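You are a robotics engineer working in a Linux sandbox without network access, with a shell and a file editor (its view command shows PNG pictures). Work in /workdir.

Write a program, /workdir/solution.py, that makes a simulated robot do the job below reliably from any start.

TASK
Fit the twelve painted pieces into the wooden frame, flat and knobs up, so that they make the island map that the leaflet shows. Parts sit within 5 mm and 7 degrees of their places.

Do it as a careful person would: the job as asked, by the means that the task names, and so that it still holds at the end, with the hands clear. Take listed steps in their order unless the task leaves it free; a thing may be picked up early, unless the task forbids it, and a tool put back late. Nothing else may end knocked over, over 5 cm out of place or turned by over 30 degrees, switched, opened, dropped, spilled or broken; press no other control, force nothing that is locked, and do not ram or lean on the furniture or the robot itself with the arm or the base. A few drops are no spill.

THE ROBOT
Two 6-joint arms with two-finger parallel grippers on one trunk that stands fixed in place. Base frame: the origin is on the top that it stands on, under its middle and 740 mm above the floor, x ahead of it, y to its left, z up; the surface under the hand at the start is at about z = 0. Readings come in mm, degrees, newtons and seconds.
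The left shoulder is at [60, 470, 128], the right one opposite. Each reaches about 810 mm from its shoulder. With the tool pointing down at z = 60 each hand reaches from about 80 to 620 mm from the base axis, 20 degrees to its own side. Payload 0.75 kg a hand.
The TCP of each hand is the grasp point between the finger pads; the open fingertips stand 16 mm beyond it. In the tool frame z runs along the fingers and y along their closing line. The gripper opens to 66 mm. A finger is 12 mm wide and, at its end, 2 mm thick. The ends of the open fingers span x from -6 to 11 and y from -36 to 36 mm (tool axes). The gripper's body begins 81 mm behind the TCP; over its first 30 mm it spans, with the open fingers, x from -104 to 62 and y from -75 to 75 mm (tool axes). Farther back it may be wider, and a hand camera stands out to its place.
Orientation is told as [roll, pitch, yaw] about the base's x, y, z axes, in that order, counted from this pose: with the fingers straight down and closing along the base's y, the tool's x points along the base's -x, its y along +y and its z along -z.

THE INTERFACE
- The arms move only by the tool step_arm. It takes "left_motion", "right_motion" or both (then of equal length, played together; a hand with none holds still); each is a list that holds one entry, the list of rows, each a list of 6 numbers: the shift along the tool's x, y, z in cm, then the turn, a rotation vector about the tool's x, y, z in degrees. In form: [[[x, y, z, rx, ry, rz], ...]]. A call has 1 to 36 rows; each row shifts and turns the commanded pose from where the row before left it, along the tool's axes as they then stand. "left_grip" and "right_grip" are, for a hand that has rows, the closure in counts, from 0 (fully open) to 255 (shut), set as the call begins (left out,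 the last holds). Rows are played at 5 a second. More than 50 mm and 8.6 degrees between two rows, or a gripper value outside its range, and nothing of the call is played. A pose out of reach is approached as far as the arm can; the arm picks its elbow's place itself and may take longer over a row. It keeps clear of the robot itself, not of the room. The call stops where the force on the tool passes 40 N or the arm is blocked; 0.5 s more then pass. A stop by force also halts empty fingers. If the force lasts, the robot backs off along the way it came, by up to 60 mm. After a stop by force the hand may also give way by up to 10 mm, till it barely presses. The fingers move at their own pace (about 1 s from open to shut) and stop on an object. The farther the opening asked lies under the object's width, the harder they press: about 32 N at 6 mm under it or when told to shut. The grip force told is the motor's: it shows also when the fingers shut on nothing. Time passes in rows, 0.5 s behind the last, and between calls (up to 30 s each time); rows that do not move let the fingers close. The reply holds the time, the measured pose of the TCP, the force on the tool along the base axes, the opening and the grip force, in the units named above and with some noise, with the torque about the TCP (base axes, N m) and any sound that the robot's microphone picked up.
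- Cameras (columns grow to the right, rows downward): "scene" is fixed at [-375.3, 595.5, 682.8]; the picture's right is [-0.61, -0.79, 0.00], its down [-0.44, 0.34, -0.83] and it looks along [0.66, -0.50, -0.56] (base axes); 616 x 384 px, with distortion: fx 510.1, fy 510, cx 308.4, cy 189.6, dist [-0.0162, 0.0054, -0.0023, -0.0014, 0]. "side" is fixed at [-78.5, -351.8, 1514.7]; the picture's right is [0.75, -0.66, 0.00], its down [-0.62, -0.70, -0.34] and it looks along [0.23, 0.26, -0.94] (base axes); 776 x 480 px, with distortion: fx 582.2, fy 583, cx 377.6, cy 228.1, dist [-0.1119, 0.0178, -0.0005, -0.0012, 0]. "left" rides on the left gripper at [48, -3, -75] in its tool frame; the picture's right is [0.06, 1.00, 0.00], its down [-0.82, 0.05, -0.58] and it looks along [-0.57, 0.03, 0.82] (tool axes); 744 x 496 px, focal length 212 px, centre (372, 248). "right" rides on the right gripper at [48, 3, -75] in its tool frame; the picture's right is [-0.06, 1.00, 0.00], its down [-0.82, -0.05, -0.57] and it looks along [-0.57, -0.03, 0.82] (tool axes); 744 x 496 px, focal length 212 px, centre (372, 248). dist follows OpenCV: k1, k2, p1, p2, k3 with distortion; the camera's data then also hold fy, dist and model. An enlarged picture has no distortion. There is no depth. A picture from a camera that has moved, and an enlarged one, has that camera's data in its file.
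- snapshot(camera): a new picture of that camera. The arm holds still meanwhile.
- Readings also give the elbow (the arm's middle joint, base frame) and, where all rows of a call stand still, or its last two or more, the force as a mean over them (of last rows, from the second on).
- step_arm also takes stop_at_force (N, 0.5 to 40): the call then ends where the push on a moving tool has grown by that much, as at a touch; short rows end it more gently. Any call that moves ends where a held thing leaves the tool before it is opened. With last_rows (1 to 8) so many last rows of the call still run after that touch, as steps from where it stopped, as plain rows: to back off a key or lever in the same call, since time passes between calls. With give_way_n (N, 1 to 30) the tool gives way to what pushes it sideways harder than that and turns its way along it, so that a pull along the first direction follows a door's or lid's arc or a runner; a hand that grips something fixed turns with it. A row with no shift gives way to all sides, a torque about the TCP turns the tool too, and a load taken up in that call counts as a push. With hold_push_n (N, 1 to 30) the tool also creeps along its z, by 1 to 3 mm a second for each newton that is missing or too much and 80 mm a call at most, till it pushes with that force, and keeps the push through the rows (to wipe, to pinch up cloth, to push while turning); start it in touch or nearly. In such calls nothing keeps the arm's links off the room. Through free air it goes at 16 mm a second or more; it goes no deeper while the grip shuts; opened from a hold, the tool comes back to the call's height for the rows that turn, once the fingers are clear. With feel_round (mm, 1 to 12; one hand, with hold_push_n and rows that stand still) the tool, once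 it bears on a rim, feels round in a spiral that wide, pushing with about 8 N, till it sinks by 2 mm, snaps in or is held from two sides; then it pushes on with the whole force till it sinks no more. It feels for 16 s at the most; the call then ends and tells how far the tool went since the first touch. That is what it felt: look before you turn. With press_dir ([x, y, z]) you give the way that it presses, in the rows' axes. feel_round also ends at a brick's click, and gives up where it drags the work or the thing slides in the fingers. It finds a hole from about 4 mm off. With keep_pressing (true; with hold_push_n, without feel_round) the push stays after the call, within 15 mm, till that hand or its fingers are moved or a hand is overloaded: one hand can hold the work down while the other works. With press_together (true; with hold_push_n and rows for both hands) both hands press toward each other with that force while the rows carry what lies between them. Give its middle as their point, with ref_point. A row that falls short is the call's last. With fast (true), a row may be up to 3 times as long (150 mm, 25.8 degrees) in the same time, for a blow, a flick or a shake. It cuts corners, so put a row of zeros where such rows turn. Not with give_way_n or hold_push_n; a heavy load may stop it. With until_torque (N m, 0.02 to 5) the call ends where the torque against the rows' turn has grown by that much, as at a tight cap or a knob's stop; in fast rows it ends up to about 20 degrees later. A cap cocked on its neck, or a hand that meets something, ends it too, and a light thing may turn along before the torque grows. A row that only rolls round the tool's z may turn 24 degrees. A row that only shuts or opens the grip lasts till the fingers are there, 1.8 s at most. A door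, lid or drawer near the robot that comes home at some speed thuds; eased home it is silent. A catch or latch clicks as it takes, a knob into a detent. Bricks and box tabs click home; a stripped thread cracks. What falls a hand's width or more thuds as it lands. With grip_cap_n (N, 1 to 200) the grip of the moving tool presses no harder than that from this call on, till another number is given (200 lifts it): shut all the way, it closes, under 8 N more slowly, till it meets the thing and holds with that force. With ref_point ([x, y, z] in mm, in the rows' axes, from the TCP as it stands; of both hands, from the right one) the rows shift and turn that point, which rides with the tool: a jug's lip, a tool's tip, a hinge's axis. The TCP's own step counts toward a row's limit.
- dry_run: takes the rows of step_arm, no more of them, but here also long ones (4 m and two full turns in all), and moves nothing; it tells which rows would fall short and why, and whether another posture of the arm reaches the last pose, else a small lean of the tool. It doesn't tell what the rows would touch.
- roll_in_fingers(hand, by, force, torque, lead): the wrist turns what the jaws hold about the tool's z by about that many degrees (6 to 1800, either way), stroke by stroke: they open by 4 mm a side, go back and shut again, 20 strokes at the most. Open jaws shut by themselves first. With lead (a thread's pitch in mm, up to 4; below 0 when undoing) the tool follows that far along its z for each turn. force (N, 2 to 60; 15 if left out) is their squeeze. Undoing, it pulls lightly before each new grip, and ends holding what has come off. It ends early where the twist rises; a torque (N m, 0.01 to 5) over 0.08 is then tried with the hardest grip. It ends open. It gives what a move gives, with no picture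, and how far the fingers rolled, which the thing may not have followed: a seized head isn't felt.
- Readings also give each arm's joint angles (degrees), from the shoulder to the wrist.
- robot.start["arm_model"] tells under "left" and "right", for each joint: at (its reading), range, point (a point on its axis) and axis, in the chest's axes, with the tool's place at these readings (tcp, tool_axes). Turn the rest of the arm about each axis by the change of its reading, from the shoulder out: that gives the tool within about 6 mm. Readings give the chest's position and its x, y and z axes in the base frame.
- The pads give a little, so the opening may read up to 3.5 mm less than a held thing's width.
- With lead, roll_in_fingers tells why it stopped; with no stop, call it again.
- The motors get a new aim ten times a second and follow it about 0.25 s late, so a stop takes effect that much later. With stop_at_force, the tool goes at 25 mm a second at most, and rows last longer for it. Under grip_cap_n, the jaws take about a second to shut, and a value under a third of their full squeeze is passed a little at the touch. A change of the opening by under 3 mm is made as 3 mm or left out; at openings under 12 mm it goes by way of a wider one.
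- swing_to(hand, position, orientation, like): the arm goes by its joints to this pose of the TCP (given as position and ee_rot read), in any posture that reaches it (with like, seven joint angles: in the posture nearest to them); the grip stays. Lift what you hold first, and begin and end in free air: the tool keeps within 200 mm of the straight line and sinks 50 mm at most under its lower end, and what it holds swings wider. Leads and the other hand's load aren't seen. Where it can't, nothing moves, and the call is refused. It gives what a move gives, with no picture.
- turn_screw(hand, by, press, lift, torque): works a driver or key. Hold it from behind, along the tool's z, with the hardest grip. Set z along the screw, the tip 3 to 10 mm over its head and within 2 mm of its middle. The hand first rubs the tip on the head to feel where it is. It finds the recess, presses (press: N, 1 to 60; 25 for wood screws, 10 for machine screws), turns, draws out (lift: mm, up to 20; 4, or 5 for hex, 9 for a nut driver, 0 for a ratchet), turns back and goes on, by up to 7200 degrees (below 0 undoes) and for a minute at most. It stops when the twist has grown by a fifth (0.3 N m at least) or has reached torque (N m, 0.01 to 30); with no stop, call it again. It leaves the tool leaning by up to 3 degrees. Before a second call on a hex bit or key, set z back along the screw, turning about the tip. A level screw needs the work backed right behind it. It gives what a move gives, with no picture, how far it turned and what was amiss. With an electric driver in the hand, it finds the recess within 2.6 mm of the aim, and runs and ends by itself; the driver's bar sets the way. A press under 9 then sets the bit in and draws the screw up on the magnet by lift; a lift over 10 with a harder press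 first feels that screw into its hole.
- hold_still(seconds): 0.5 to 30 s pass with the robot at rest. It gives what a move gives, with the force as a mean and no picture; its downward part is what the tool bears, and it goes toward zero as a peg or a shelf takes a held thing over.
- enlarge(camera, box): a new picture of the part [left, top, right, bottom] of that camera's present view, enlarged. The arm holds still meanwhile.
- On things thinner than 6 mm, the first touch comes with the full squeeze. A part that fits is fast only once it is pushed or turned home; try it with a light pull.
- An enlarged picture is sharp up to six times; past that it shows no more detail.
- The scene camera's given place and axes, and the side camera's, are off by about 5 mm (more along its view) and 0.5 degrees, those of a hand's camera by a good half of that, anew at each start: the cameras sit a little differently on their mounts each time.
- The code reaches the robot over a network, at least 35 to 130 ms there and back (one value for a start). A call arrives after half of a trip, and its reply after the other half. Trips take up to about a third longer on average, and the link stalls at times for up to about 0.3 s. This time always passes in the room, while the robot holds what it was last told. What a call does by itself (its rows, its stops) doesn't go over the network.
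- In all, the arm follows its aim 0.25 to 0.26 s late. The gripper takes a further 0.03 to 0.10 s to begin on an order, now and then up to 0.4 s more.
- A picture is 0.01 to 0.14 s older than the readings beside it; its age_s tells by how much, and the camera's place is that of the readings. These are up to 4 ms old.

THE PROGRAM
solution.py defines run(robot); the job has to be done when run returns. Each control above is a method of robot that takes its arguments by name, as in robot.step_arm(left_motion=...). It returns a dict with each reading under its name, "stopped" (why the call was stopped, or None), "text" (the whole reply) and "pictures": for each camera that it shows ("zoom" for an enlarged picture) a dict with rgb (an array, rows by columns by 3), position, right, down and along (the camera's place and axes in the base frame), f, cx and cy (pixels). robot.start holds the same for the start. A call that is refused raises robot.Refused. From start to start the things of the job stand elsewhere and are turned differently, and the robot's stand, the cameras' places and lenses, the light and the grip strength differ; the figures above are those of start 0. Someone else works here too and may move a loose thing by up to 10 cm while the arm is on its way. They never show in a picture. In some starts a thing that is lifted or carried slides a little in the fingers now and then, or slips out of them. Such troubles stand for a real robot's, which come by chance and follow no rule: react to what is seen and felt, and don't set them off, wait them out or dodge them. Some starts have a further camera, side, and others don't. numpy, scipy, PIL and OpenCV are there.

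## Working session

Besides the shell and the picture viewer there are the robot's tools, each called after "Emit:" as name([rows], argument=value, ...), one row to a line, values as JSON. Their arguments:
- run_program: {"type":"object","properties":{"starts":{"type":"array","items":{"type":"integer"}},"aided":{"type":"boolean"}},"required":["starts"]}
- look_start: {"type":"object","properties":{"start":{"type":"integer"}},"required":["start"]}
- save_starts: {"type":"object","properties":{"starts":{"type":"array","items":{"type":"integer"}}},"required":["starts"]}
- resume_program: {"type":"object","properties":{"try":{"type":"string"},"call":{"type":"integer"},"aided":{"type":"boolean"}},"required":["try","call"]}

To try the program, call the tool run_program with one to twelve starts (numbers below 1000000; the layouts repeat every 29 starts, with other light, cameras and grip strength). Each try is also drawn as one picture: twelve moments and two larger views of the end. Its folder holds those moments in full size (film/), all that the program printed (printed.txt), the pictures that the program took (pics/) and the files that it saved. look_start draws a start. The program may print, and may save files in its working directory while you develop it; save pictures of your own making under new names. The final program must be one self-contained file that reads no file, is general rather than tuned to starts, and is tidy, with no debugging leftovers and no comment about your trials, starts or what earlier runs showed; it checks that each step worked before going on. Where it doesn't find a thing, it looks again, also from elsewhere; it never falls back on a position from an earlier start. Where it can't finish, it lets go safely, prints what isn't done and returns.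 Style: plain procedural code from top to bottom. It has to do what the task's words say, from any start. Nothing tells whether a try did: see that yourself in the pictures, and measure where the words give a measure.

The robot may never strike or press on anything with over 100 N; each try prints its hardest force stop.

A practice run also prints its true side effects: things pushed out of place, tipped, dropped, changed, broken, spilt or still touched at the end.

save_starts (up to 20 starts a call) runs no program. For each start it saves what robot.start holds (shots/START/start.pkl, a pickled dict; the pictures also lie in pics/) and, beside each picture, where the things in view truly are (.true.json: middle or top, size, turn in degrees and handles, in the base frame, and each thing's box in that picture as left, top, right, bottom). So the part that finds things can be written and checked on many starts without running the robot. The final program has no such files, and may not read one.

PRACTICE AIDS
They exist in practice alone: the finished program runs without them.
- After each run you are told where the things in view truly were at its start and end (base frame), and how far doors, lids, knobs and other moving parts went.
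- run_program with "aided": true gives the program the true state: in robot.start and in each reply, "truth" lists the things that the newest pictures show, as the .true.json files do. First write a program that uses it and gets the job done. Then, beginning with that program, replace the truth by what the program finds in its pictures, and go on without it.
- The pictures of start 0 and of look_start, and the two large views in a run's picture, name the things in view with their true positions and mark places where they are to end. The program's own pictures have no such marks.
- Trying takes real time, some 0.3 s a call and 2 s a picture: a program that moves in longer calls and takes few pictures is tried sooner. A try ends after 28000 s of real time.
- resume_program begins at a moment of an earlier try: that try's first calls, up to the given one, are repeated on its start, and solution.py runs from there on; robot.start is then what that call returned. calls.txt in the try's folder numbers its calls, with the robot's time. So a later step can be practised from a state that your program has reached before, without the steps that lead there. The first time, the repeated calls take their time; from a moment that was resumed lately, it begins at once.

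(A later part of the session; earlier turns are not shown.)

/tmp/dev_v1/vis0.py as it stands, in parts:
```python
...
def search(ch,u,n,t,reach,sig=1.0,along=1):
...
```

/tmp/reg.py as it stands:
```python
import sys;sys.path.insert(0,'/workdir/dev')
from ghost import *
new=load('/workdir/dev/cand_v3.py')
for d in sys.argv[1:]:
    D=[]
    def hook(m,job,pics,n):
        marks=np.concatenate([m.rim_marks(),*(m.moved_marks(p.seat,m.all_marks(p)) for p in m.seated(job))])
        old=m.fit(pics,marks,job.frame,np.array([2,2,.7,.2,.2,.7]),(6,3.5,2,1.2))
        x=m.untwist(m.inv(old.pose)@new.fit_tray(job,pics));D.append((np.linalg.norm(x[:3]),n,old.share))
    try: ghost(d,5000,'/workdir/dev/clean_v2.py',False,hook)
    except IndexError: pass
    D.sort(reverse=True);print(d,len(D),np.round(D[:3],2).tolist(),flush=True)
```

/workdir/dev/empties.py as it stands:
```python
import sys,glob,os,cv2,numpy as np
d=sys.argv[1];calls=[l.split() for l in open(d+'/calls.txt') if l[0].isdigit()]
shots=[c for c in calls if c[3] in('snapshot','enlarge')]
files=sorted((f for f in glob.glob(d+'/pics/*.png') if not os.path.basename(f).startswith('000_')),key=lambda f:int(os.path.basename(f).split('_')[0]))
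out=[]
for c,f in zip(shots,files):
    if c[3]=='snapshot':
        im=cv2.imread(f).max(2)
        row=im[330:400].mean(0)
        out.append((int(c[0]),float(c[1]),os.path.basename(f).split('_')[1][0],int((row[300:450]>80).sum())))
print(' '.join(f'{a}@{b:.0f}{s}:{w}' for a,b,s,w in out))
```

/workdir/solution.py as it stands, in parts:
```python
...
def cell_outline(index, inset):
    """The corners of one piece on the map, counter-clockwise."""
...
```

Emit:
run_program(starts=[2037,2038,2039,2040,2041,2042,2043,2044,2045,2046,2047,2051])

```text
start 2037: the program ran to its end; ended at 925 s after 1013 calls; force stops 0; side effects: none; picture: runs/040_start2037/film.png
truly, at the start (base frame, mm): map piece middle [163.0, -333.0, 14.0], turned -167.0 degrees; map piece middle [169.0, 88.0, 14.0], turned -10.0 degrees; map piece middle [272.0, -376.0, 14.0], turned -50.0 degrees; map piece middle [380.0, 145.0, 14.0], turned -11.0 degrees; map piece middle [151.0, -146.0, 14.0], turned 98.0 degrees; map piece middle [432.0, 241.0, 14.0], turned 178.0 degrees; map piece middle [175.0, -50.0, 14.0], turned -75.0 degrees; map piece middle [362.0, -463.0, 14.0], turned -5.0 degrees; map piece middle [341.0, -267.0, 14.0], turned -151.0 degrees; map piece middle [335.0, 322.0, 14.0], turned 12.0 degrees; map piece middle [594.0, 355.0, 14.0], turned -105.0 degrees; map piece middle [611.0, -355.0, 14.0], turned -136.0 degrees; puzzle frame middle [357.0, -60.0, 12.0], turned -90.0 degrees; map puzzle leaflet middle [621.0, -54.0, 133.0], turned -93.0 degrees
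truly, at the end (base frame, mm): map piece middle [414.0, 23.0, 30.0], turned -89.0 degrees; map piece middle [409.0, -25.0, 30.0], turned -89.0 degrees; map piece middle [416.0, -76.0, 30.0], turned -89.0 degrees; map piece middle [411.0, -135.0, 30.0], turned -89.0 degrees; map piece middle [359.0, 24.0, 30.0], turned -89.0 degrees; map piece middle [352.0, -30.0, 30.0], turned -89.0 degrees; map piece middle [375.0, -90.0, 30.0], turned -89.0 degrees; map piece middle [354.0, -141.0, 30.0], turned -90.0 degrees; map piece middle [307.0, 18.0, 30.0], turned -89.0 degrees; map piece middle [303.0, -43.0, 30.0], turned -89.0 degrees; map piece middle [313.0, -89.0, 30.0], turned -89.0 degrees; map piece middle [302.0, -136.0, 30.0], turned -89.0 degrees; model tree middle [277.0, 738.0, 22.0], turned -90.0 degrees; model tree middle [337.0, 738.0, 22.0], turned -90.0 degrees; model tree middle [397.0, 738.0, 22.0], turned -90.0 degrees; model tree middle [457.0, 738.0, 22.0], turned -90.0 degrees
Trouble: piece 4 of row 3 does not lie flat at its place
All twelve pieces lie in place.

start 2038: the program ran to its end; ended at 889 s after 952 calls; force stops 0; side effects: none; picture: runs/040_start2038/film.png
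truly, at the start (base frame, mm): map piece middle [393.0, -431.0, 14.0], turned 123.0 degrees; map piece middle [208.0, 373.0, 14.0], turned -161.0 degrees; map piece middle [224.0, -408.0, 14.0], turned -80.0 degrees; map piece middle [341.0, 197.0, 14.0], turned 3.0 degrees; map piece middle [470.0, -311.0, 14.0], turned -48.0 degrees; map piece middle [319.0, 401.0, 14.0], turned -1.0 degrees; map piece middle [202.0, 189.0, 14.0], turned 154.0 degrees; map piece middle [528.0, -441.0, 14.0], turned -85.0 degrees; map piece middle [175.0, -290.0, 14.0], turned 69.0 degrees; map piece middle [532.0, 452.0, 14.0], turned 67.0 degrees; map piece middle [524.0, 303.0, 14.0], turned -122.0 degrees; map piece middle [282.0, -215.0, 14.0], turned 140.0 degrees; puzzle frame middle [357.0, -10.0, 12.0], turned -90.0 degrees; map puzzle leaflet middle [602.0, -36.0, 133.0], turned -84.0 degrees
truly, at the end (base frame, mm): map piece middle [413.0, 71.0, 30.0], turned -90.0 degrees; map piece middle [408.0, 22.0, 30.0], turned -90.0 degrees; map piece middle [414.0, -29.0, 30.0], turned -90.0 degrees; map piece middle [408.0, -87.0, 30.0], turned -90.0 degrees; map piece middle [358.0, 73.0, 30.0], turned -90.0 degrees; map piece middle [351.0, 17.0, 30.0], turned -90.0 degrees; map piece middle [373.0, -43.0, 30.0], turned -90.0 degrees; map piece middle [351.0, -92.0, 30.0], turned -90.0 degrees; map piece middle [305.0, 66.0, 30.0], turned -90.0 degrees; map piece middle [301.0, 5.0, 30.0], turned -90.0 degrees; map piece middle [311.0, -41.0, 30.0], turned -90.0 degrees; map piece middle [299.0, -87.0, 30.0], turned -90.0 degrees; model tree middle [337.0, 788.0, 22.0], turned -90.0 degrees; model tree middle [277.0, 788.0, 22.0], turned -90.0 degrees; model tree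 middle [397.0, 788.0, 22.0], turned -90.0 degrees; model tree middle [457.0, 788.0, 22.0], turned -90.0 degrees
All twelve pieces lie in place.

start 2039: the program ran to its end; ended at 980 s after 1077 calls; force stops 0; side effects: none; picture: runs/040_start2039/film.png
truly, at the start (base frame, mm): map piece middle [382.0, -395.0, 14.0], turned -51.0 degrees; map piece middle [113.0, 270.0, 14.0], turned -154.0 degrees; map piece middle [101.0, -341.0, 14.0], turned 104.0 degrees; map piece middle [456.0, 181.0, 14.0], turned -155.0 degrees; map piece middle [118.0, -128.0, 14.0], turned -60.0 degrees; map piece middle [379.0, 405.0, 14.0], turned -152.0 degrees; map piece middle [247.0, 170.0, 14.0], turned -28.0 degrees; map piece middle [521.0, -476.0, 14.0], turned 77.0 degrees; map piece middle [332.0, -278.0, 14.0], turned 166.0 degrees; map piece middle [544.0, 385.0, 14.0], turned -116.0 degrees; map piece middle [371.0, 299.0, 14.0], turned -99.0 degrees; map piece middle [238.0, -414.0, 14.0], turned -61.0 degrees; puzzle frame middle [357.0, -60.0, 12.0], turned -90.0 degrees; map puzzle leaflet middle [601.0, -95.0, 133.0], turned -95.0 degrees
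truly, at the end (base frame, mm): map piece middle [413.0, 22.0, 30.0], turned -90.0 degrees; map piece middle [408.0, -27.0, 30.0], turned -90.0 degrees; map piece middle [414.0, -78.0, 30.0], turned -90.0 degrees; map piece middle [409.0, -138.0, 30.0], turned -90.0 degrees; map piece middle [357.0, 23.0, 30.0], turned -90.0 degrees; map piece middle [351.0, -32.0, 30.0], turned -90.0 degrees; map piece middle [373.0, -93.0, 30.0], turned -90.0 degrees; map piece middle [352.0, -141.0, 30.0], turned -90.0 degrees; map piece middle [305.0, 17.0, 30.0], turned -90.0 degrees; map piece middle [301.0, -43.0, 30.0], turned -90.0 degrees; map piece middle [311.0, -90.0, 30.0], turned -90.0 degrees; map piece middle [300.0, -135.0, 30.0], turned -90.0 degrees; model tree middle [337.0, 738.0, 22.0], turned -90.0 degrees; model tree middle [277.0, 738.0, 22.0], turned -90.0 degrees; model tree middle [397.0, 738.0, 22.0], turned -90.0 degrees; model tree middle [457.0, 738.0, 22.0], turned -90.0 degrees
Trouble: piece 2 of row 3 is not held by its knob
All twelve pieces lie in place.

start 2040: the program ran to its end; ended at 816 s after 898 calls; force stops 0; side effects: none; picture: runs/040_start2040/film.png
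truly, at the start (base frame, mm): map piece middle [462.0, -201.0, 14.0], turned -47.0 degrees; map piece middle [79.0, 266.0, 14.0], turned -7.0 degrees; map piece middle [357.0, -326.0, 14.0], turned -119.0 degrees; map piece middle [597.0, 275.0, 14.0], turned -25.0 degrees; map piece middle [190.0, -206.0, 14.0], turned -92.0 degrees; map piece middle [414.0, 235.0, 14.0], turned 16.0 degrees; map piece middle [147.0, 96.0, 14.0], turned 115.0 degrees; map piece middle [517.0, -314.0, 14.0], turned 27.0 degrees; map piece middle [363.0, -219.0, 14.0], turned -87.0 degrees; map piece middle [490.0, 337.0, 14.0], turned 49.0 degrees; map piece middle [341.0, 347.0, 14.0], turned 170.0 degrees; map piece middle [484.0, -405.0, 14.0], turned -166.0 degrees; puzzle frame middle [357.0, -10.0, 12.0], turned -90.0 degrees; map puzzle leaflet middle [622.0, -31.0, 133.0], turned -89.0 degrees
truly, at the end (base frame, mm): map piece middle [413.0, 72.0, 30.0], turned -90.0 degrees; map piece middle [408.0, 23.0, 30.0], turned -90.0 degrees; map piece middle [414.0, -28.0, 30.0], turned -90.0 degrees; map piece middle [409.0, -88.0, 30.0], turned -90.0 degrees; map piece middle [358.0, 73.0, 30.0], turned -90.0 degrees; map piece middle [351.0, 18.0, 30.0], turned -90.0 degrees; map piece middle [374.0, -42.0, 30.0], turned -90.0 degrees; map piece middle [352.0, -91.0, 30.0], turned -90.0 degrees; map piece middle [306.0, 67.0, 30.0], turned -90.0 degrees; map piece middle [302.0, 5.0, 30.0], turned -90.0 degrees; map piece middle [312.0, -41.0, 30.0], turned -90.0 degrees; map piece middle [300.0, -86.0, 30.0], turned -90.0 degrees; model tree middle [277.0, 788.0, 22.0], turned -90.0 degrees; model tree middle [337.0, 788.0, 22.0], turned -90.0 degrees; model tree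 middle [397.0, 788.0, 22.0], turned -90.0 degrees; model tree middle [457.0, 788.0, 22.0], turned -90.0 degrees
All twelve pieces lie in place.

start 2041: the program ran to its end; ended at 914 s after 939 calls; force stops 0; side effects: none; picture: runs/040_start2041/film.png
truly, at the start (base frame, mm): map piece middle [365.0, -297.0, 14.0], turned -36.0 degrees; map piece middle [251.0, 210.0, 14.0], turned -79.0 degrees; map piece middle [301.0, -533.0, 14.0], turned 64.0 degrees; map piece middle [279.0, 358.0, 14.0], turned 155.0 degrees; map piece middle [496.0, -351.0, 14.0], turned -54.0 degrees; map piece middle [110.0, 336.0, 14.0], turned 117.0 degrees; map piece middle [395.0, 285.0, 14.0], turned -60.0 degrees; map piece middle [401.0, -511.0, 14.0], turned -139.0 degrees; map piece middle [225.0, -318.0, 14.0], turned -98.0 degrees; map piece middle [133.0, 92.0, 14.0], turned 65.0 degrees; map piece middle [351.0, 172.0, 14.0], turned 80.0 degrees; map piece middle [137.0, -312.0, 14.0], turned -170.0 degrees; puzzle frame middle [307.0, -60.0, 12.0], turned -90.0 degrees; map puzzle leaflet middle [569.0, -63.0, 133.0], turned -89.0 degrees
truly, at the end (base frame, mm): map piece middle [363.0, 22.0, 30.0], turned -90.0 degrees; map piece middle [358.0, -27.0, 30.0], turned -90.0 degrees; map piece middle [364.0, -78.0, 30.0], turned -90.0 degrees; map piece middle [358.0, -138.0, 30.0], turned -90.0 degrees; map piece middle [308.0, 23.0, 30.0], turned -90.0 degrees; map piece middle [301.0, -32.0, 30.0], turned -90.0 degrees; map piece middle [323.0, -92.0, 30.0], turned -90.0 degrees; map piece middle [302.0, -140.0, 30.0], turned -90.0 degrees; map piece middle [255.0, 17.0, 30.0], turned -90.0 degrees; map piece middle [251.0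, -43.0, 30.0], turned -90.0 degrees; map piece middle [260.0, -89.0, 30.0], turned -90.0 degrees; map piece middle [249.0, -135.0, 30.0], turned -90.0 degrees; model tree middle [287.0, 738.0, 22.0], turned -90.0 degrees; model tree middle [347.0, 738.0, 22.0], turned -90.0 degrees; model tree middle [407.0, 738.0, 22.0], turned -90.0 degrees; castle tower middle [317.0, 800.0, 21.0], turned -90.0 degrees
All twelve pieces lie in place.

start 2042: the program ran to its end; ended at 742 s after 830 calls; force stops 0; side effects: none; picture: runs/040_start2042/film.png
truly, at the start (base frame, mm): map piece middle [215.0, -145.0, 14.0], turned 150.0 degrees; map piece middle [233.0, 564.0, 14.0], turned 113.0 degrees; map piece middle [222.0, -389.0, 14.0], turned 11.0 degrees; map piece middle [346.0, 235.0, 14.0], turned 23.0 degrees; map piece middle [80.0, -122.0, 14.0], turned 109.0 degrees; map piece middle [56.0, 332.0, 14.0], turned 146.0 degrees; map piece middle [121.0, 181.0, 14.0], turned -13.0 degrees; map piece middle [517.0, -257.0, 14.0], turned 32.0 degrees; map piece middle [391.0, -397.0, 14.0], turned 119.0 degrees; map piece middle [473.0, 484.0, 14.0], turned 3.0 degrees; map piece middle [312.0, 422.0, 14.0], turned 77.0 degrees; map piece middle [168.0, -278.0, 14.0], turned -136.0 degrees; map puzzle leaflet middle [538.0, 86.0, 133.0], turned -86.0 degrees; puzzle frame middle [307.0, 40.0, 12.0], turned -90.0 degrees
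truly, at the end (base frame, mm): map piece middle [363.0, 121.0, 30.0], turned -90.0 degrees; map piece middle [358.0, 73.0, 30.0], turned -90.0 degrees; map piece middle [364.0, 21.0, 30.0], turned -90.0 degrees; map piece middle [358.0, -38.0, 30.0], turned -90.0 degrees; map piece middle [308.0, 123.0, 30.0], turned -90.0 degrees; map piece middle [301.0, 67.0, 30.0], turned -90.0 degrees; map piece middle [323.0, 7.0, 30.0], turned -90.0 degrees; map piece middle [302.0, -41.0, 30.0], turned -90.0 degrees; map piece middle [255.0, 116.0, 30.0], turned -90.0 degrees; map piece middle [251.0, 55.0, 30.0], turned -90.0 degrees; map piece middle [261.0, 9.0, 30.0], turned -90.0 degrees; map piece middle [249.0, -36.0, 30.0], turned -90.0 degrees; model tree middle [287.0, 838.0, 22.0], turned -90.0 degrees; model tree middle [347.0, 838.0, 22.0], turned -90.0 degrees; map puzzle leaflet middle [538.0, 86.0, 133.0], turned -86.0 degrees; model tree middle [227.0, 838.0, 22.0], turned -90.0 degrees
All twelve pieces lie in place.

start 2043: the program ran to its end; ended at 926 s after 948 calls; force stops 0; side effects: none; picture: runs/040_start2043/film.png
truly, at the start (base frame, mm): map piece middle [204.0, -191.0, 14.0], turned 93.0 degrees; map piece middle [613.0, 255.0, 14.0], turned 114.0 degrees; map piece middle [193.0, -393.0, 14.0], turned 149.0 degrees; map piece middle [440.0, 185.0, 14.0], turned 60.0 degrees; map piece middle [189.0, -502.0, 14.0], turned 178.0 degrees; map piece middle [240.0, 315.0, 14.0], turned -75.0 degrees; map piece middle [203.0, 103.0, 14.0], turned -103.0 degrees; map piece middle [468.0, -422.0, 14.0], turned 129.0 degrees; map piece middle [439.0, -333.0, 14.0], turned 5.0 degrees; map piece middle [518.0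, 425.0, 14.0], turned -150.0 degrees; map piece middle [416.0, 293.0, 14.0], turned -103.0 degrees; map piece middle [409.0, -239.0, 14.0], turned 65.0 degrees; puzzle frame middle [357.0, -10.0, 12.0], turned -90.0 degrees; map puzzle leaflet middle [617.0, -81.0, 133.0], turned -94.0 degrees
truly, at the end (base frame, mm): map piece middle [413.0, 71.0, 30.0], turned -90.0 degrees; map piece middle [408.0, 23.0, 30.0], turned -90.0 degrees; map piece middle [414.0, -28.0, 30.0], turned -90.0 degrees; map piece middle [408.0, -89.0, 30.0], turned -90.0 degrees; map piece middle [358.0, 73.0, 30.0], turned -90.0 degrees; map piece middle [350.0, 18.0, 30.0], turned -90.0 degrees; map piece middle [373.0, -42.0, 30.0], turned -90.0 degrees; map piece middle [352.0, -92.0, 30.0], turned -90.0 degrees; map piece middle [305.0, 66.0, 30.0], turned -91.0 degrees; map piece middle [301.0, 6.0, 30.0], turned -90.0 degrees; map piece middle [310.0, -40.0, 30.0], turned -90.0 degrees; map piece middle [299.0, -87.0, 30.0], turned -90.0 degrees; model tree middle [277.0, 788.0, 22.0], turned -90.0 degrees; model tree middle [337.0, 788.0, 22.0], turned -90.0 degrees; model tree middle [397.0, 788.0, 22.0], turned -90.0 degrees; model tree middle [457.0, 788.0, 22.0], turned -90.0 degrees
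All twelve pieces lie in place.

start 2044: the program ran to its end; ended at 890 s after 898 calls; force stops 0; side effects: none; picture: runs/040_start2044/film.png
truly, at the start (base frame, mm): map piece middle [367.0, -251.0, 14.0], turned 71.0 degrees; map piece middle [172.0, 182.0, 14.0], turned -3.0 degrees; map piece middle [438.0, -336.0, 14.0], turned -8.0 degrees; map piece middle [416.0, 210.0, 14.0], turned -11.0 degrees; map piece middle [138.0, -243.0, 14.0], turned -120.0 degrees; map piece middle [293.0, 517.0, 14.0], turned -123.0 degrees; map piece middle [198.0, 290.0, 14.0], turned -78.0 degrees; map piece middle [402.0, -430.0, 14.0], turned -72.0 degrees; map piece middle [192.0, -90.0, 14.0], turned -150.0 degrees; map piece middle [480.0, 432.0, 14.0], turned -161.0 degrees; map piece middle [325.0, 267.0, 14.0], turned 0.0 degrees; map piece middle [208.0, -422.0, 14.0], turned 157.0 degrees; puzzle frame middle [357.0, -10.0, 12.0], turned -90.0 degrees; map puzzle leaflet middle [623.0, 42.0, 133.0], turned -92.0 degrees
truly, at the end (base frame, mm): map piece middle [413.0, 71.0, 30.0], turned -90.0 degrees; map piece middle [408.0, 21.0, 30.0], turned -90.0 degrees; map piece middle [414.0, -30.0, 30.0], turned -90.0 degrees; map piece middle [408.0, -89.0, 30.0], turned -90.0 degrees; map piece middle [357.0, 73.0, 30.0], turned -90.0 degrees; map piece middle [351.0, 16.0, 30.0], turned -90.0 degrees; map piece middle [373.0, -44.0, 30.0], turned -90.0 degrees; map piece middle [351.0, -91.0, 30.0], turned -90.0 degrees; map piece middle [305.0, 66.0, 30.0], turned -90.0 degrees; map piece middle [301.0, 5.0, 30.0], turned -90.0 degrees; map piece middle [311.0, -39.0, 30.0], turned -90.0 degrees; map piece middle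 [299.0, -87.0, 30.0], turned -90.0 degrees; model tree middle [277.0, 788.0, 22.0], turned -90.0 degrees; model tree middle [337.0, 788.0, 22.0], turned -90.0 degrees; model tree middle [397.0, 788.0, 22.0], turned -90.0 degrees; model tree middle [457.0, 788.0, 22.0], turned -90.0 degrees
All twelve pieces lie in place.

start 2045: the program ran to its end; ended at 885 s after 940 calls; force stops 0; side effects: none; picture: runs/040_start2045/film.png
truly, at the start (base frame, mm): map piece middle [503.0, -360.0, 14.0], turned 162.0 degrees; map piece middle [372.0, 307.0, 14.0], turned -34.0 degrees; map piece middle [341.0, -593.0, 14.0], turned 136.0 degrees; map piece middle [363.0, 146.0, 14.0], turned 60.0 degrees; map piece middle [328.0, -364.0, 14.0], turned -175.0 degrees; map piece middle [383.0, 411.0, 14.0], turned -51.0 degrees; map piece middle [234.0, 127.0, 14.0], turned 30.0 degrees; map piece middle [600.0, -413.0, 14.0], turned 81.0 degrees; map piece middle [425.0, -249.0, 14.0], turned -95.0 degrees; map piece middle [153.0, 246.0, 14.0], turned 111.0 degrees; map piece middle [570.0, 323.0, 14.0], turned -129.0 degrees; map piece middle [204.0, -241.0, 14.0], turned 0.0 degrees; puzzle frame middle [357.0, -60.0, 12.0], turned -90.0 degrees; map puzzle leaflet middle [628.0, -37.0, 133.0], turned -91.0 degrees
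truly, at the end (base frame, mm): map piece middle [413.0, 21.0, 30.0], turned -90.0 degrees; map piece middle [408.0, -27.0, 30.0], turned -90.0 degrees; map piece middle [414.0, -78.0, 30.0], turned -90.0 degrees; map piece middle [408.0, -137.0, 30.0], turned -90.0 degrees; map piece middle [358.0, 23.0, 30.0], turned -90.0 degrees; map piece middle [351.0, -32.0, 30.0], turned -90.0 degrees; map piece middle [373.0, -92.0, 30.0], turned -90.0 degrees; map piece middle [351.0, -142.0, 30.0], turned -90.0 degrees; map piece middle [306.0, 17.0, 30.0], turned -90.0 degrees; map piece middle [301.0, -43.0, 30.0], turned -90.0 degrees; map piece middle [310.0, -88.0, 30.0], turned -90.0 degrees; map piece middle [299.0, -137.0, 30.0], turned -90.0 degrees; model tree middle [277.0, 738.0, 22.0], turned -90.0 degrees; model tree middle [337.0, 738.0, 22.0], turned -90.0 degrees; model tree middle [397.0, 738.0, 22.0], turned -90.0 degrees; model tree middle [457.0, 738.0, 22.0], turned -90.0 degrees
All twelve pieces lie in place.

start 2046: the program ran to its end; ended at 992 s after 986 calls; force stops 0; side effects: none; picture: runs/040_start2046/film.png
truly, at the start (base frame, mm): map piece middle [235.0, -255.0, 14.0], turned 20.0 degrees; map piece middle [340.0, 321.0, 14.0], turned 152.0 degrees; map piece middle [248.0, -490.0, 14.0], turned 131.0 degrees; map piece middle [345.0, 150.0, 14.0], turned -7.0 degrees; map piece middle [356.0, -363.0, 14.0], turned -113.0 degrees; map piece middle [107.0, 338.0, 14.0], turned -163.0 degrees; map piece middle [206.0, 191.0, 14.0], turned -72.0 degrees; map piece middle [570.0, -350.0, 14.0], turned 159.0 degrees; map piece middle [264.0, -367.0, 14.0], turned -11.0 degrees; map piece middle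 [234.0, 410.0, 14.0], turned 18.0 degrees; map piece middle [571.0, 265.0, 14.0], turned 4.0 degrees; map piece middle [322.0, -264.0, 14.0], turned -66.0 degrees; puzzle frame middle [307.0, -60.0, 12.0], turned -90.0 degrees; map puzzle leaflet middle [576.0, -60.0, 133.0], turned -90.0 degrees
truly, at the end (base frame, mm): map piece middle [363.0, 21.0, 30.0], turned -90.0 degrees; map piece middle [358.0, -27.0, 30.0], turned -90.0 degrees; map piece middle [364.0, -78.0, 30.0], turned -90.0 degrees; map piece middle [358.0, -139.0, 30.0], turned -90.0 degrees; map piece middle [308.0, 23.0, 30.0], turned -90.0 degrees; map piece middle [301.0, -32.0, 30.0], turned -90.0 degrees; map piece middle [323.0, -92.0, 30.0], turned -90.0 degrees; map piece middle [302.0, -142.0, 30.0], turned -90.0 degrees; map piece middle [256.0, 17.0, 30.0], turned -90.0 degrees; map piece middle [251.0, -45.0, 30.0], turned -90.0 degrees; map piece middle [261.0, -90.0, 30.0], turned -90.0 degrees; map piece middle [250.0, -136.0, 30.0], turned -90.0 degrees; model tree middle [287.0, 738.0, 22.0], turned -90.0 degrees; model tree middle [347.0, 738.0, 22.0], turned -90.0 degrees; model tree middle [227.0, 738.0, 22.0], turned -90.0 degrees; model tree middle [407.0, 738.0, 22.0], turned -90.0 degrees
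All twelve pieces lie in place.

start 2047: the program ran to its end; ended at 878 s after 967 calls; force stops 0; side effects: none; picture: runs/040_start2047/film.png
truly, at the start (base frame, mm): map piece middle [324.0, -530.0, 14.0], turned -61.0 degrees; map piece middle [564.0, 299.0, 14.0], turned -7.0 degrees; map piece middle [192.0, -477.0, 14.0], turned -155.0 degrees; map piece middle [408.0, 188.0, 14.0], turned -2.0 degrees; map piece middle [506.0, -414.0, 14.0], turned -56.0 degrees; map piece middle [193.0, 472.0, 14.0], turned -92.0 degrees; map piece middle [87.0, 78.0, 14.0], turned -166.0 degrees; map piece middle [376.0, -248.0, 14.0], turned -6.0 degrees; map piece middle [73.0, -126.0, 14.0], turned 14.0 degrees; map piece middle [358.0, 462.0, 14.0], turned 114.0 degrees; map piece middle [306.0, 259.0, 14.0], turned 102.0 degrees; map piece middle [94.0, -225.0, 14.0], turned 162.0 degrees; puzzle frame middle [307.0, -10.0, 12.0], turned -90.0 degrees; map puzzle leaflet middle [565.0, -106.0, 133.0], turned -87.0 degrees
truly, at the end (base frame, mm): map piece middle [363.0, 71.0, 30.0], turned -90.0 degrees; map piece middle [358.0, 22.0, 30.0], turned -90.0 degrees; map piece middle [364.0, -29.0, 30.0], turned -90.0 degrees; map piece middle [358.0, -87.0, 30.0], turned -90.0 degrees; map piece middle [308.0, 72.0, 30.0], turned -90.0 degrees; map piece middle [301.0, 17.0, 30.0], turned -90.0 degrees; map piece middle [323.0, -43.0, 30.0], turned -90.0 degrees; map piece middle [302.0, -92.0, 30.0], turned -90.0 degrees; map piece middle [255.0, 67.0, 30.0], turned -90.0 degrees; map piece middle [251.0, 5.0, 30.0], turned -90.0 degrees; map piece middle [261.0, -40.0, 30.0], turned -90.0 degrees; map piece middle [249.0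, -87.0, 30.0], turned -90.0 degrees; model tree middle [287.0, 788.0, 22.0], turned -90.0 degrees; model tree middle [347.0, 788.0, 22.0], turned -90.0 degrees; model tree middle [227.0, 788.0, 22.0], turned -90.0 degrees; model tree middle [407.0, 788.0, 22.0], turned -90.0 degrees
All twelve pieces lie in place.

start 2051: the program ran to its end; ended at 949 s after 945 calls; force stops 0; side effects: none; picture: runs/040_start2051/film.png
truly, at the start (base frame, mm): map piece middle [386.0, -338.0, 14.0], turned -75.0 degrees; map piece middle [222.0, 273.0, 14.0], turned -44.0 degrees; map piece middle [555.0, -337.0, 14.0], turned 114.0 degrees; map piece middle [453.0, 200.0, 14.0], turned 98.0 degrees; map piece middle [216.0, -356.0, 14.0], turned 94.0 degrees; map piece middle [246.0, 421.0, 14.0], turned -169.0 degrees; map piece middle [580.0, 221.0, 14.0], turned -100.0 degrees; map piece middle [361.0, -215.0, 14.0], turned 94.0 degrees; map piece middle [257.0, -229.0, 14.0], turned 36.0 degrees; map piece middle [487.0, 439.0, 14.0], turned -97.0 degrees; map piece middle [365.0, 251.0, 14.0], turned 175.0 degrees; map piece middle [191.0, 97.0, 14.0], turned 111.0 degrees; puzzle frame middle [357.0, -10.0, 12.0], turned -90.0 degrees; map puzzle leaflet middle [629.0, -49.0, 133.0], turned -88.0 degrees
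truly, at the end (base frame, mm): map piece middle [413.0, 71.0, 30.0], turned -90.0 degrees; map piece middle [408.0, 22.0, 30.0], turned -90.0 degrees; map piece middle [414.0, -29.0, 30.0], turned -90.0 degrees; map piece middle [408.0, -88.0, 30.0], turned -90.0 degrees; map piece middle [358.0, 72.0, 30.0], turned -90.0 degrees; map piece middle [351.0, 17.0, 30.0], turned -90.0 degrees; map piece middle [373.0, -43.0, 30.0], turned -90.0 degrees; map piece middle [352.0, -92.0, 30.0], turned -90.0 degrees; map piece middle [306.0, 66.0, 30.0], turned -90.0 degrees; map piece middle [301.0, 5.0, 30.0], turned -90.0 degrees; map piece middle [310.0, -41.0, 30.0], turned -90.0 degrees; map piece middle [299.0, -87.0, 30.0], turned -90.0 degrees; model tree middle [277.0, 788.0, 22.0], turned -90.0 degrees; model tree middle [337.0, 788.0, 22.0], turned -90.0 degrees; model tree middle [397.0, 788.0, 22.0], turned -90.0 degrees; model tree middle [457.0, 788.0, 22.0], turned -90.0 degrees
All twelve pieces lie in place.
```

```bash
cd /workdir && cat /tmp/reg.txt; python3 - <<'EOF'
import sys,numpy as np
sys.dont_write_bytecode=True
sys.path.insert(0,'/workdir')
import solution as S
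E={
2037:((357,-60),"414,23 409,-25 416,-76 411,-135 359,24 352,-30 375,-90 354,-141 307,18 303,-43 313,-89 302,-136"),
2038:((357,-10),"413,71 408,22 414,-29 408,-87 358,73 351,17 373,-43 351,-92 305,66 301,5 311,-41 299,-87"),
2039:((357,-60),"413,22 408,-27 414,-78 409,-138 357,23 351,-32 373,-93 352,-141 305,17 301,-43 311,-90 300,-135"),
2040:((357,-10),"413,72 408,23 414,-28 409,-88 358,73 351,18 374,-42 352,-91 306,67 302,5 312,-41 300,-86"),
2041:((307,-60),"363,22 358,-27 364,-78 358,-138 308,23 301,-32 323,-92 302,-140 255,17 251,-43 260,-89 249,-135"),
2042:((307,40),"363,121 358,73 364,21 358,-38 308,123 301,67 323,7 302,-41 255,116 251,55 261,9 249,-36"),
2043:((357,-10),"413,71 408,23 414,-28 408,-89 358,73 350,18 373,-42 352,-92 305,66 301,6 310,-40 299,-87"),
2044:((357,-10),"413,71 408,21 414,-30 408,-89 357,73 351,16 373,-44 351,-91 305,66 301,5 311,-39 299,-87"),
2045:((357,-60),"413,21 408,-27 414,-78 408,-137 358,23 351,-32 373,-92 351,-142 306,17 301,-43 310,-88 299,-137"),
2046:((307,-60),"363,21 358,-27 364,-78 358,-139 308,23 301,-32 323,-92 302,-142 256,17 251,-45 261,-90 250,-136"),
2047:((307,-10),"363,71 358,22 364,-29 358,-87 308,72 301,17 323,-43 302,-92 255,67 251,5 261,-40 249,-87"),
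2051:((357,-10),"413,71 408,22 414,-29 408,-88 358,72 351,17 373,-43 352,-92 306,66 301,5 310,-41 299,-87"),
}
mid=np.array([(lambda c:(c.min(0)+c.max(0))/2)(S.cell_outline(i,S.WOOD_INSET)) for i in range(12)])
for k,(f,s) in E.items():
    p=np.array([list(map(float,t.split(','))) for t in s.split()])-f
    d=np.linalg.norm(np.c_[-p[:,1],p[:,0]]-mid,axis=1)
    print(k,d.round(1),'max',d.max().round(1))
EOF
python3 dev/ghost.py runs/040_start2037 1013 > /tmp/g2037.txt 2>&1; sed 's/\[(.*seats.*\]\]//; s/\[(.*seats \[\]//' /tmp/g2037.txt | cut -c1-140; python3 dev/empties.py runs/040_start2039 | tr ' ' '\n' | awk -F: '$2<36{print prev,$0} {prev=$0}'
```

```text
105 no zoom
110 no zoom
130 no zoom
130 no zoom
140 no zoom
144 no zoom
runs/039_start2026 0 []
106 no zoom
110 no zoom
110 no zoom
110 no zoom
115 no zoom
131 no zoom
131 no zoom
131 no zoom
135 no zoom
135 no zoom
135 no zoom
143 no zoom
143 no zoom
Trouble: piece 2 of row 1 is not held by its knob
Trouble: the left hand does not see the frame
Trouble: the left hand does not see the frame
runs/039_start2027 10 [[0.01, 241.0, 1.0], [0.0, 258.0, 1.0], [0.0, 183.0, 1.0]]
130 no zoom
130 no zoom
134 no zoom
134 no zoom
140 no zoom
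148 no zoom
148 no zoom
runs/039_start2028 5 [[0.0, 168.0, 1.0], [0.0, 180.0, 1.0], [0.0, 173.0, 1.0]]
Trouble: piece 4 of row 1 is not held by its knob
Trouble: the left hand does not see the frame
Trouble: the left hand does not see the frame
runs/039_start2029 20 [[0.01, 428.0, 0.98], [0.0, 424.0, 0.93], [0.0, 437.0, 0.99]]
Trouble: piece 1 of row 1 does not lie flat at its place
Trouble: the left hand does not see the frame
Trouble: the left hand does not see the frame
runs/039_start2031 5 [[0.0, 174.0, 1.0], [0.0, 158.0, 1.0], [0.0, 168.0, 1.0]]
2037 [3.6 4.4 5.8 4.8 3.5 4.2 5.3 4.  2.6 2.9 2.7 2.4] max 5.8
2038 [1.5 1.5 2.2 1.2 2.1 1.7 2.  1.2 0.7 0.7 0.2 1.4] max 2.2
2039 [2.2 2.2 3.  1.7 1.3 2.1 2.  2.  1.4 2.5 0.8 0.8] max 3.0
2040 [2.2 2.2 3.  1.7 2.1 2.1 3.3 2.  1.3 0.7 1.1 0.5] max 3.3
2041 [2.2 2.2 3.  0.7 2.1 2.1 2.5 2.4 1.4 2.5 2.  1. ] max 3.0
2042 [1.5 2.2 2.2 0.7 2.1 1.7 2.  2.  0.7 0.7 0.2 0.7] max 2.2
2043 [1.5 2.2 3.  1.2 2.1 1.5 2.5 2.1 0.7 1.5 1.2 1.4] max 3.0
2044 [1.5 1.2 1.6 1.2 1.3 1.8 1.9 1.  0.7 0.7 1.8 1.4] max 1.9
2045 [1.5 2.2 3.  1.2 2.1 2.1 2.5 1.2 1.3 2.5 2.9 1.4] max 3.0
2046 [1.5 2.2 3.  1.2 2.1 2.1 2.5 2.1 1.3 0.7 0.8 0.5] max 3.0
2047 [1.5 1.5 2.2 1.2 1.8 1.7 2.  2.1 1.4 0.7 0.8 1.4] max 2.2
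2051 [1.5 1.5 2.2 0.7 1.8 1.7 2.  2.1 0.4 0.7 0.9 1.4] max 2.2
116 no zoom
123 no zoom
123 no zoom
131 no zoom
131 no zoom
135 no zoom
135 no zoom
145 no zoom
145 no zoom
145 no zoom
159 no zoom
159 === plan 0 right True
175 tray [359.21 -66.92  -0.15 -90.68   0.03]  held [ 0.63 -1.56 45.61  0.26  0.24]
179 tray [359.17 -66.91  -0.01 -90.66   0.05]  held [ 1.04 -3.29 18.95  0.15  0.45]
185 tray [359.29 -67.14   0.   -90.68   0.02]  held [ 0.59 -1.95 15.18  0.11  0.6 ]
192 tray [359.35 -66.99   0.02 -90.67   0.06]  held [ 1.27 -3.16  3.67  0.15  1.2 ]
206 tray [359.42 -66.66   0.07 -90.66   0.01] 
206 lies_home 0 True [-0.82  0.36  0.39  0.33  0.2 ]
206 === plan 1 right True
226 tray [359.57 -66.23  -0.14 -90.69   0.02]  held [ 1.71  1.25 42.74 -0.88  0.48]
230 tray [359.51 -66.12   0.04 -90.71   0.02]  held [ 0.4  -2.06 16.97  0.06  0.23]
237 tray [359.69 -66.24   0.   -90.72   0.01]  held [-0.37 -1.45 14.01  0.28  0.23]
241 tray [359.68 -66.25  -0.   -90.71   0.02]  held [ 1.51 -2.9   2.5   0.32  1.15]
256 tray [359.67 -66.51   0.04 -90.61   0.1 ] 
256 lies_home 1 True [-1.54  0.84 -0.01 -0.08  0.1 ]
256 === plan 2 right True
275 tray [359.71 -66.45   0.03 -90.59   0.14]  held [ 1.24 -2.   42.62  0.15  0.49]
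279 tray [359.74 -66.42   0.19 -90.59   0.09]  held [ 1.37 -2.35 15.3   0.06  0.35]
285 tray [359.73 -66.45   0.38 -90.57   0.17]  held [ 0.35 -0.63 12.13 -0.06  0.44]
290 tray [359.77 -66.33   0.31 -90.58   0.17]  held [ 1.72 -1.78  3.65  0.01  1.01]
303 tray [359.95 -65.71   0.01 -90.31   0.17] 
303 lies_home 2 True [-1.44  1.1  -0.15 -0.1   0.06]
303 === plan 4 left False
311 === plan 5 left False
320 === plan 7 left False
325 === plan 8 right False
340 === plan 9 right False
349 === plan 11 right False
354 === plan 10 right False
747@680l:150 755@686l:33
```

```bash
cd /workdir && pkill -f reg.py; ls runs/040_start2037/film | head -30; cat runs/040_start2037/pics/000_scene.json; echo; grep -h " settle .* 0.35 " runs/03[0-8]*/verbose.txt | awk '{print $4,$5}' | sort | uniq -c; python3 - <<'EOF'
import glob,re,numpy as np
R={}
for f in sorted(glob.glob('/workdir/runs/03[0-8]*/verbose.txt')):
    for l in open(f):
        k=re.search(r'lies_home (\d+) \w+ \[(.*?)\] packed \[(.*)\]',l)
        if '=== plan' in l: first=True
        if k and first:
            first=False;R.setdefault(int(k.group(1)),[]).append(np.array(k.group(2).split(),float)[:2]-np.array(k.group(3).split(),float))
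for i in sorted(R):
    r=np.array(R[i]);d=np.linalg.norm(r,axis=1);print(i,len(r),r.mean(0).round(2),np.percentile(d,[50,90,100]).round(1))
EOF
```

```text
00_0s.png
01_34s.png
02_78s.png
03_121s.png
04_171s.png
05_241s.png
06_302s.png
07_415s.png
08_571s.png
09_706s.png
10_826s.png
11_925s.png
{"position": [617.0, -830.4, 783.1], "right": [0.892, 0.4521, 0.0], "down": [0.2998, -0.5915, -0.7485], "along": [-0.3384, 0.6676, -0.6632], "f": 410.5, "cx": 308.4, "cy": 189.6, "fy": 410.4, "dist": [-0.0162, 0.0054, -0.0023, -0.0014, 0], "model": "radial", "age_s": 0.097}
    140 False 6
      1 True 0
     35 True 1
      1 True 10
     36 True 2
     35 True 3
     24 True 4
     25 True 5
     15 True 6
      1 True 7
0 34 [ 0.45 -0.34] [0.5 1.2 3. ]
1 22 [ 0.4  -0.45] [0.5 2.  2.5]
2 22 [ 0.17 -0.02] [0.5 1.  2.3]
3 22 [-0.85 -0.3 ] [1.  1.8 2. ]
4 22 [ 0.28 -1.04] [0.6 3.9 4.5]
5 22 [ 0.5  -0.88] [1.1 2.4 5.6]
6 48 [-0.19 -0.36] [0.7 1.2 1.9]
7 22 [-0.67 -0.6 ] [1.1 1.5 1.6]
8 22 [0.4  0.39] [0.5 1.5 2. ]
9 23 [0.66 0.35] [0.9 2.7 3. ]
10 22 [0.22 0.38] [0.6 1.2 1.6]
11 22 [-1.12  0.31] [0.7 3.3 4.3]
```

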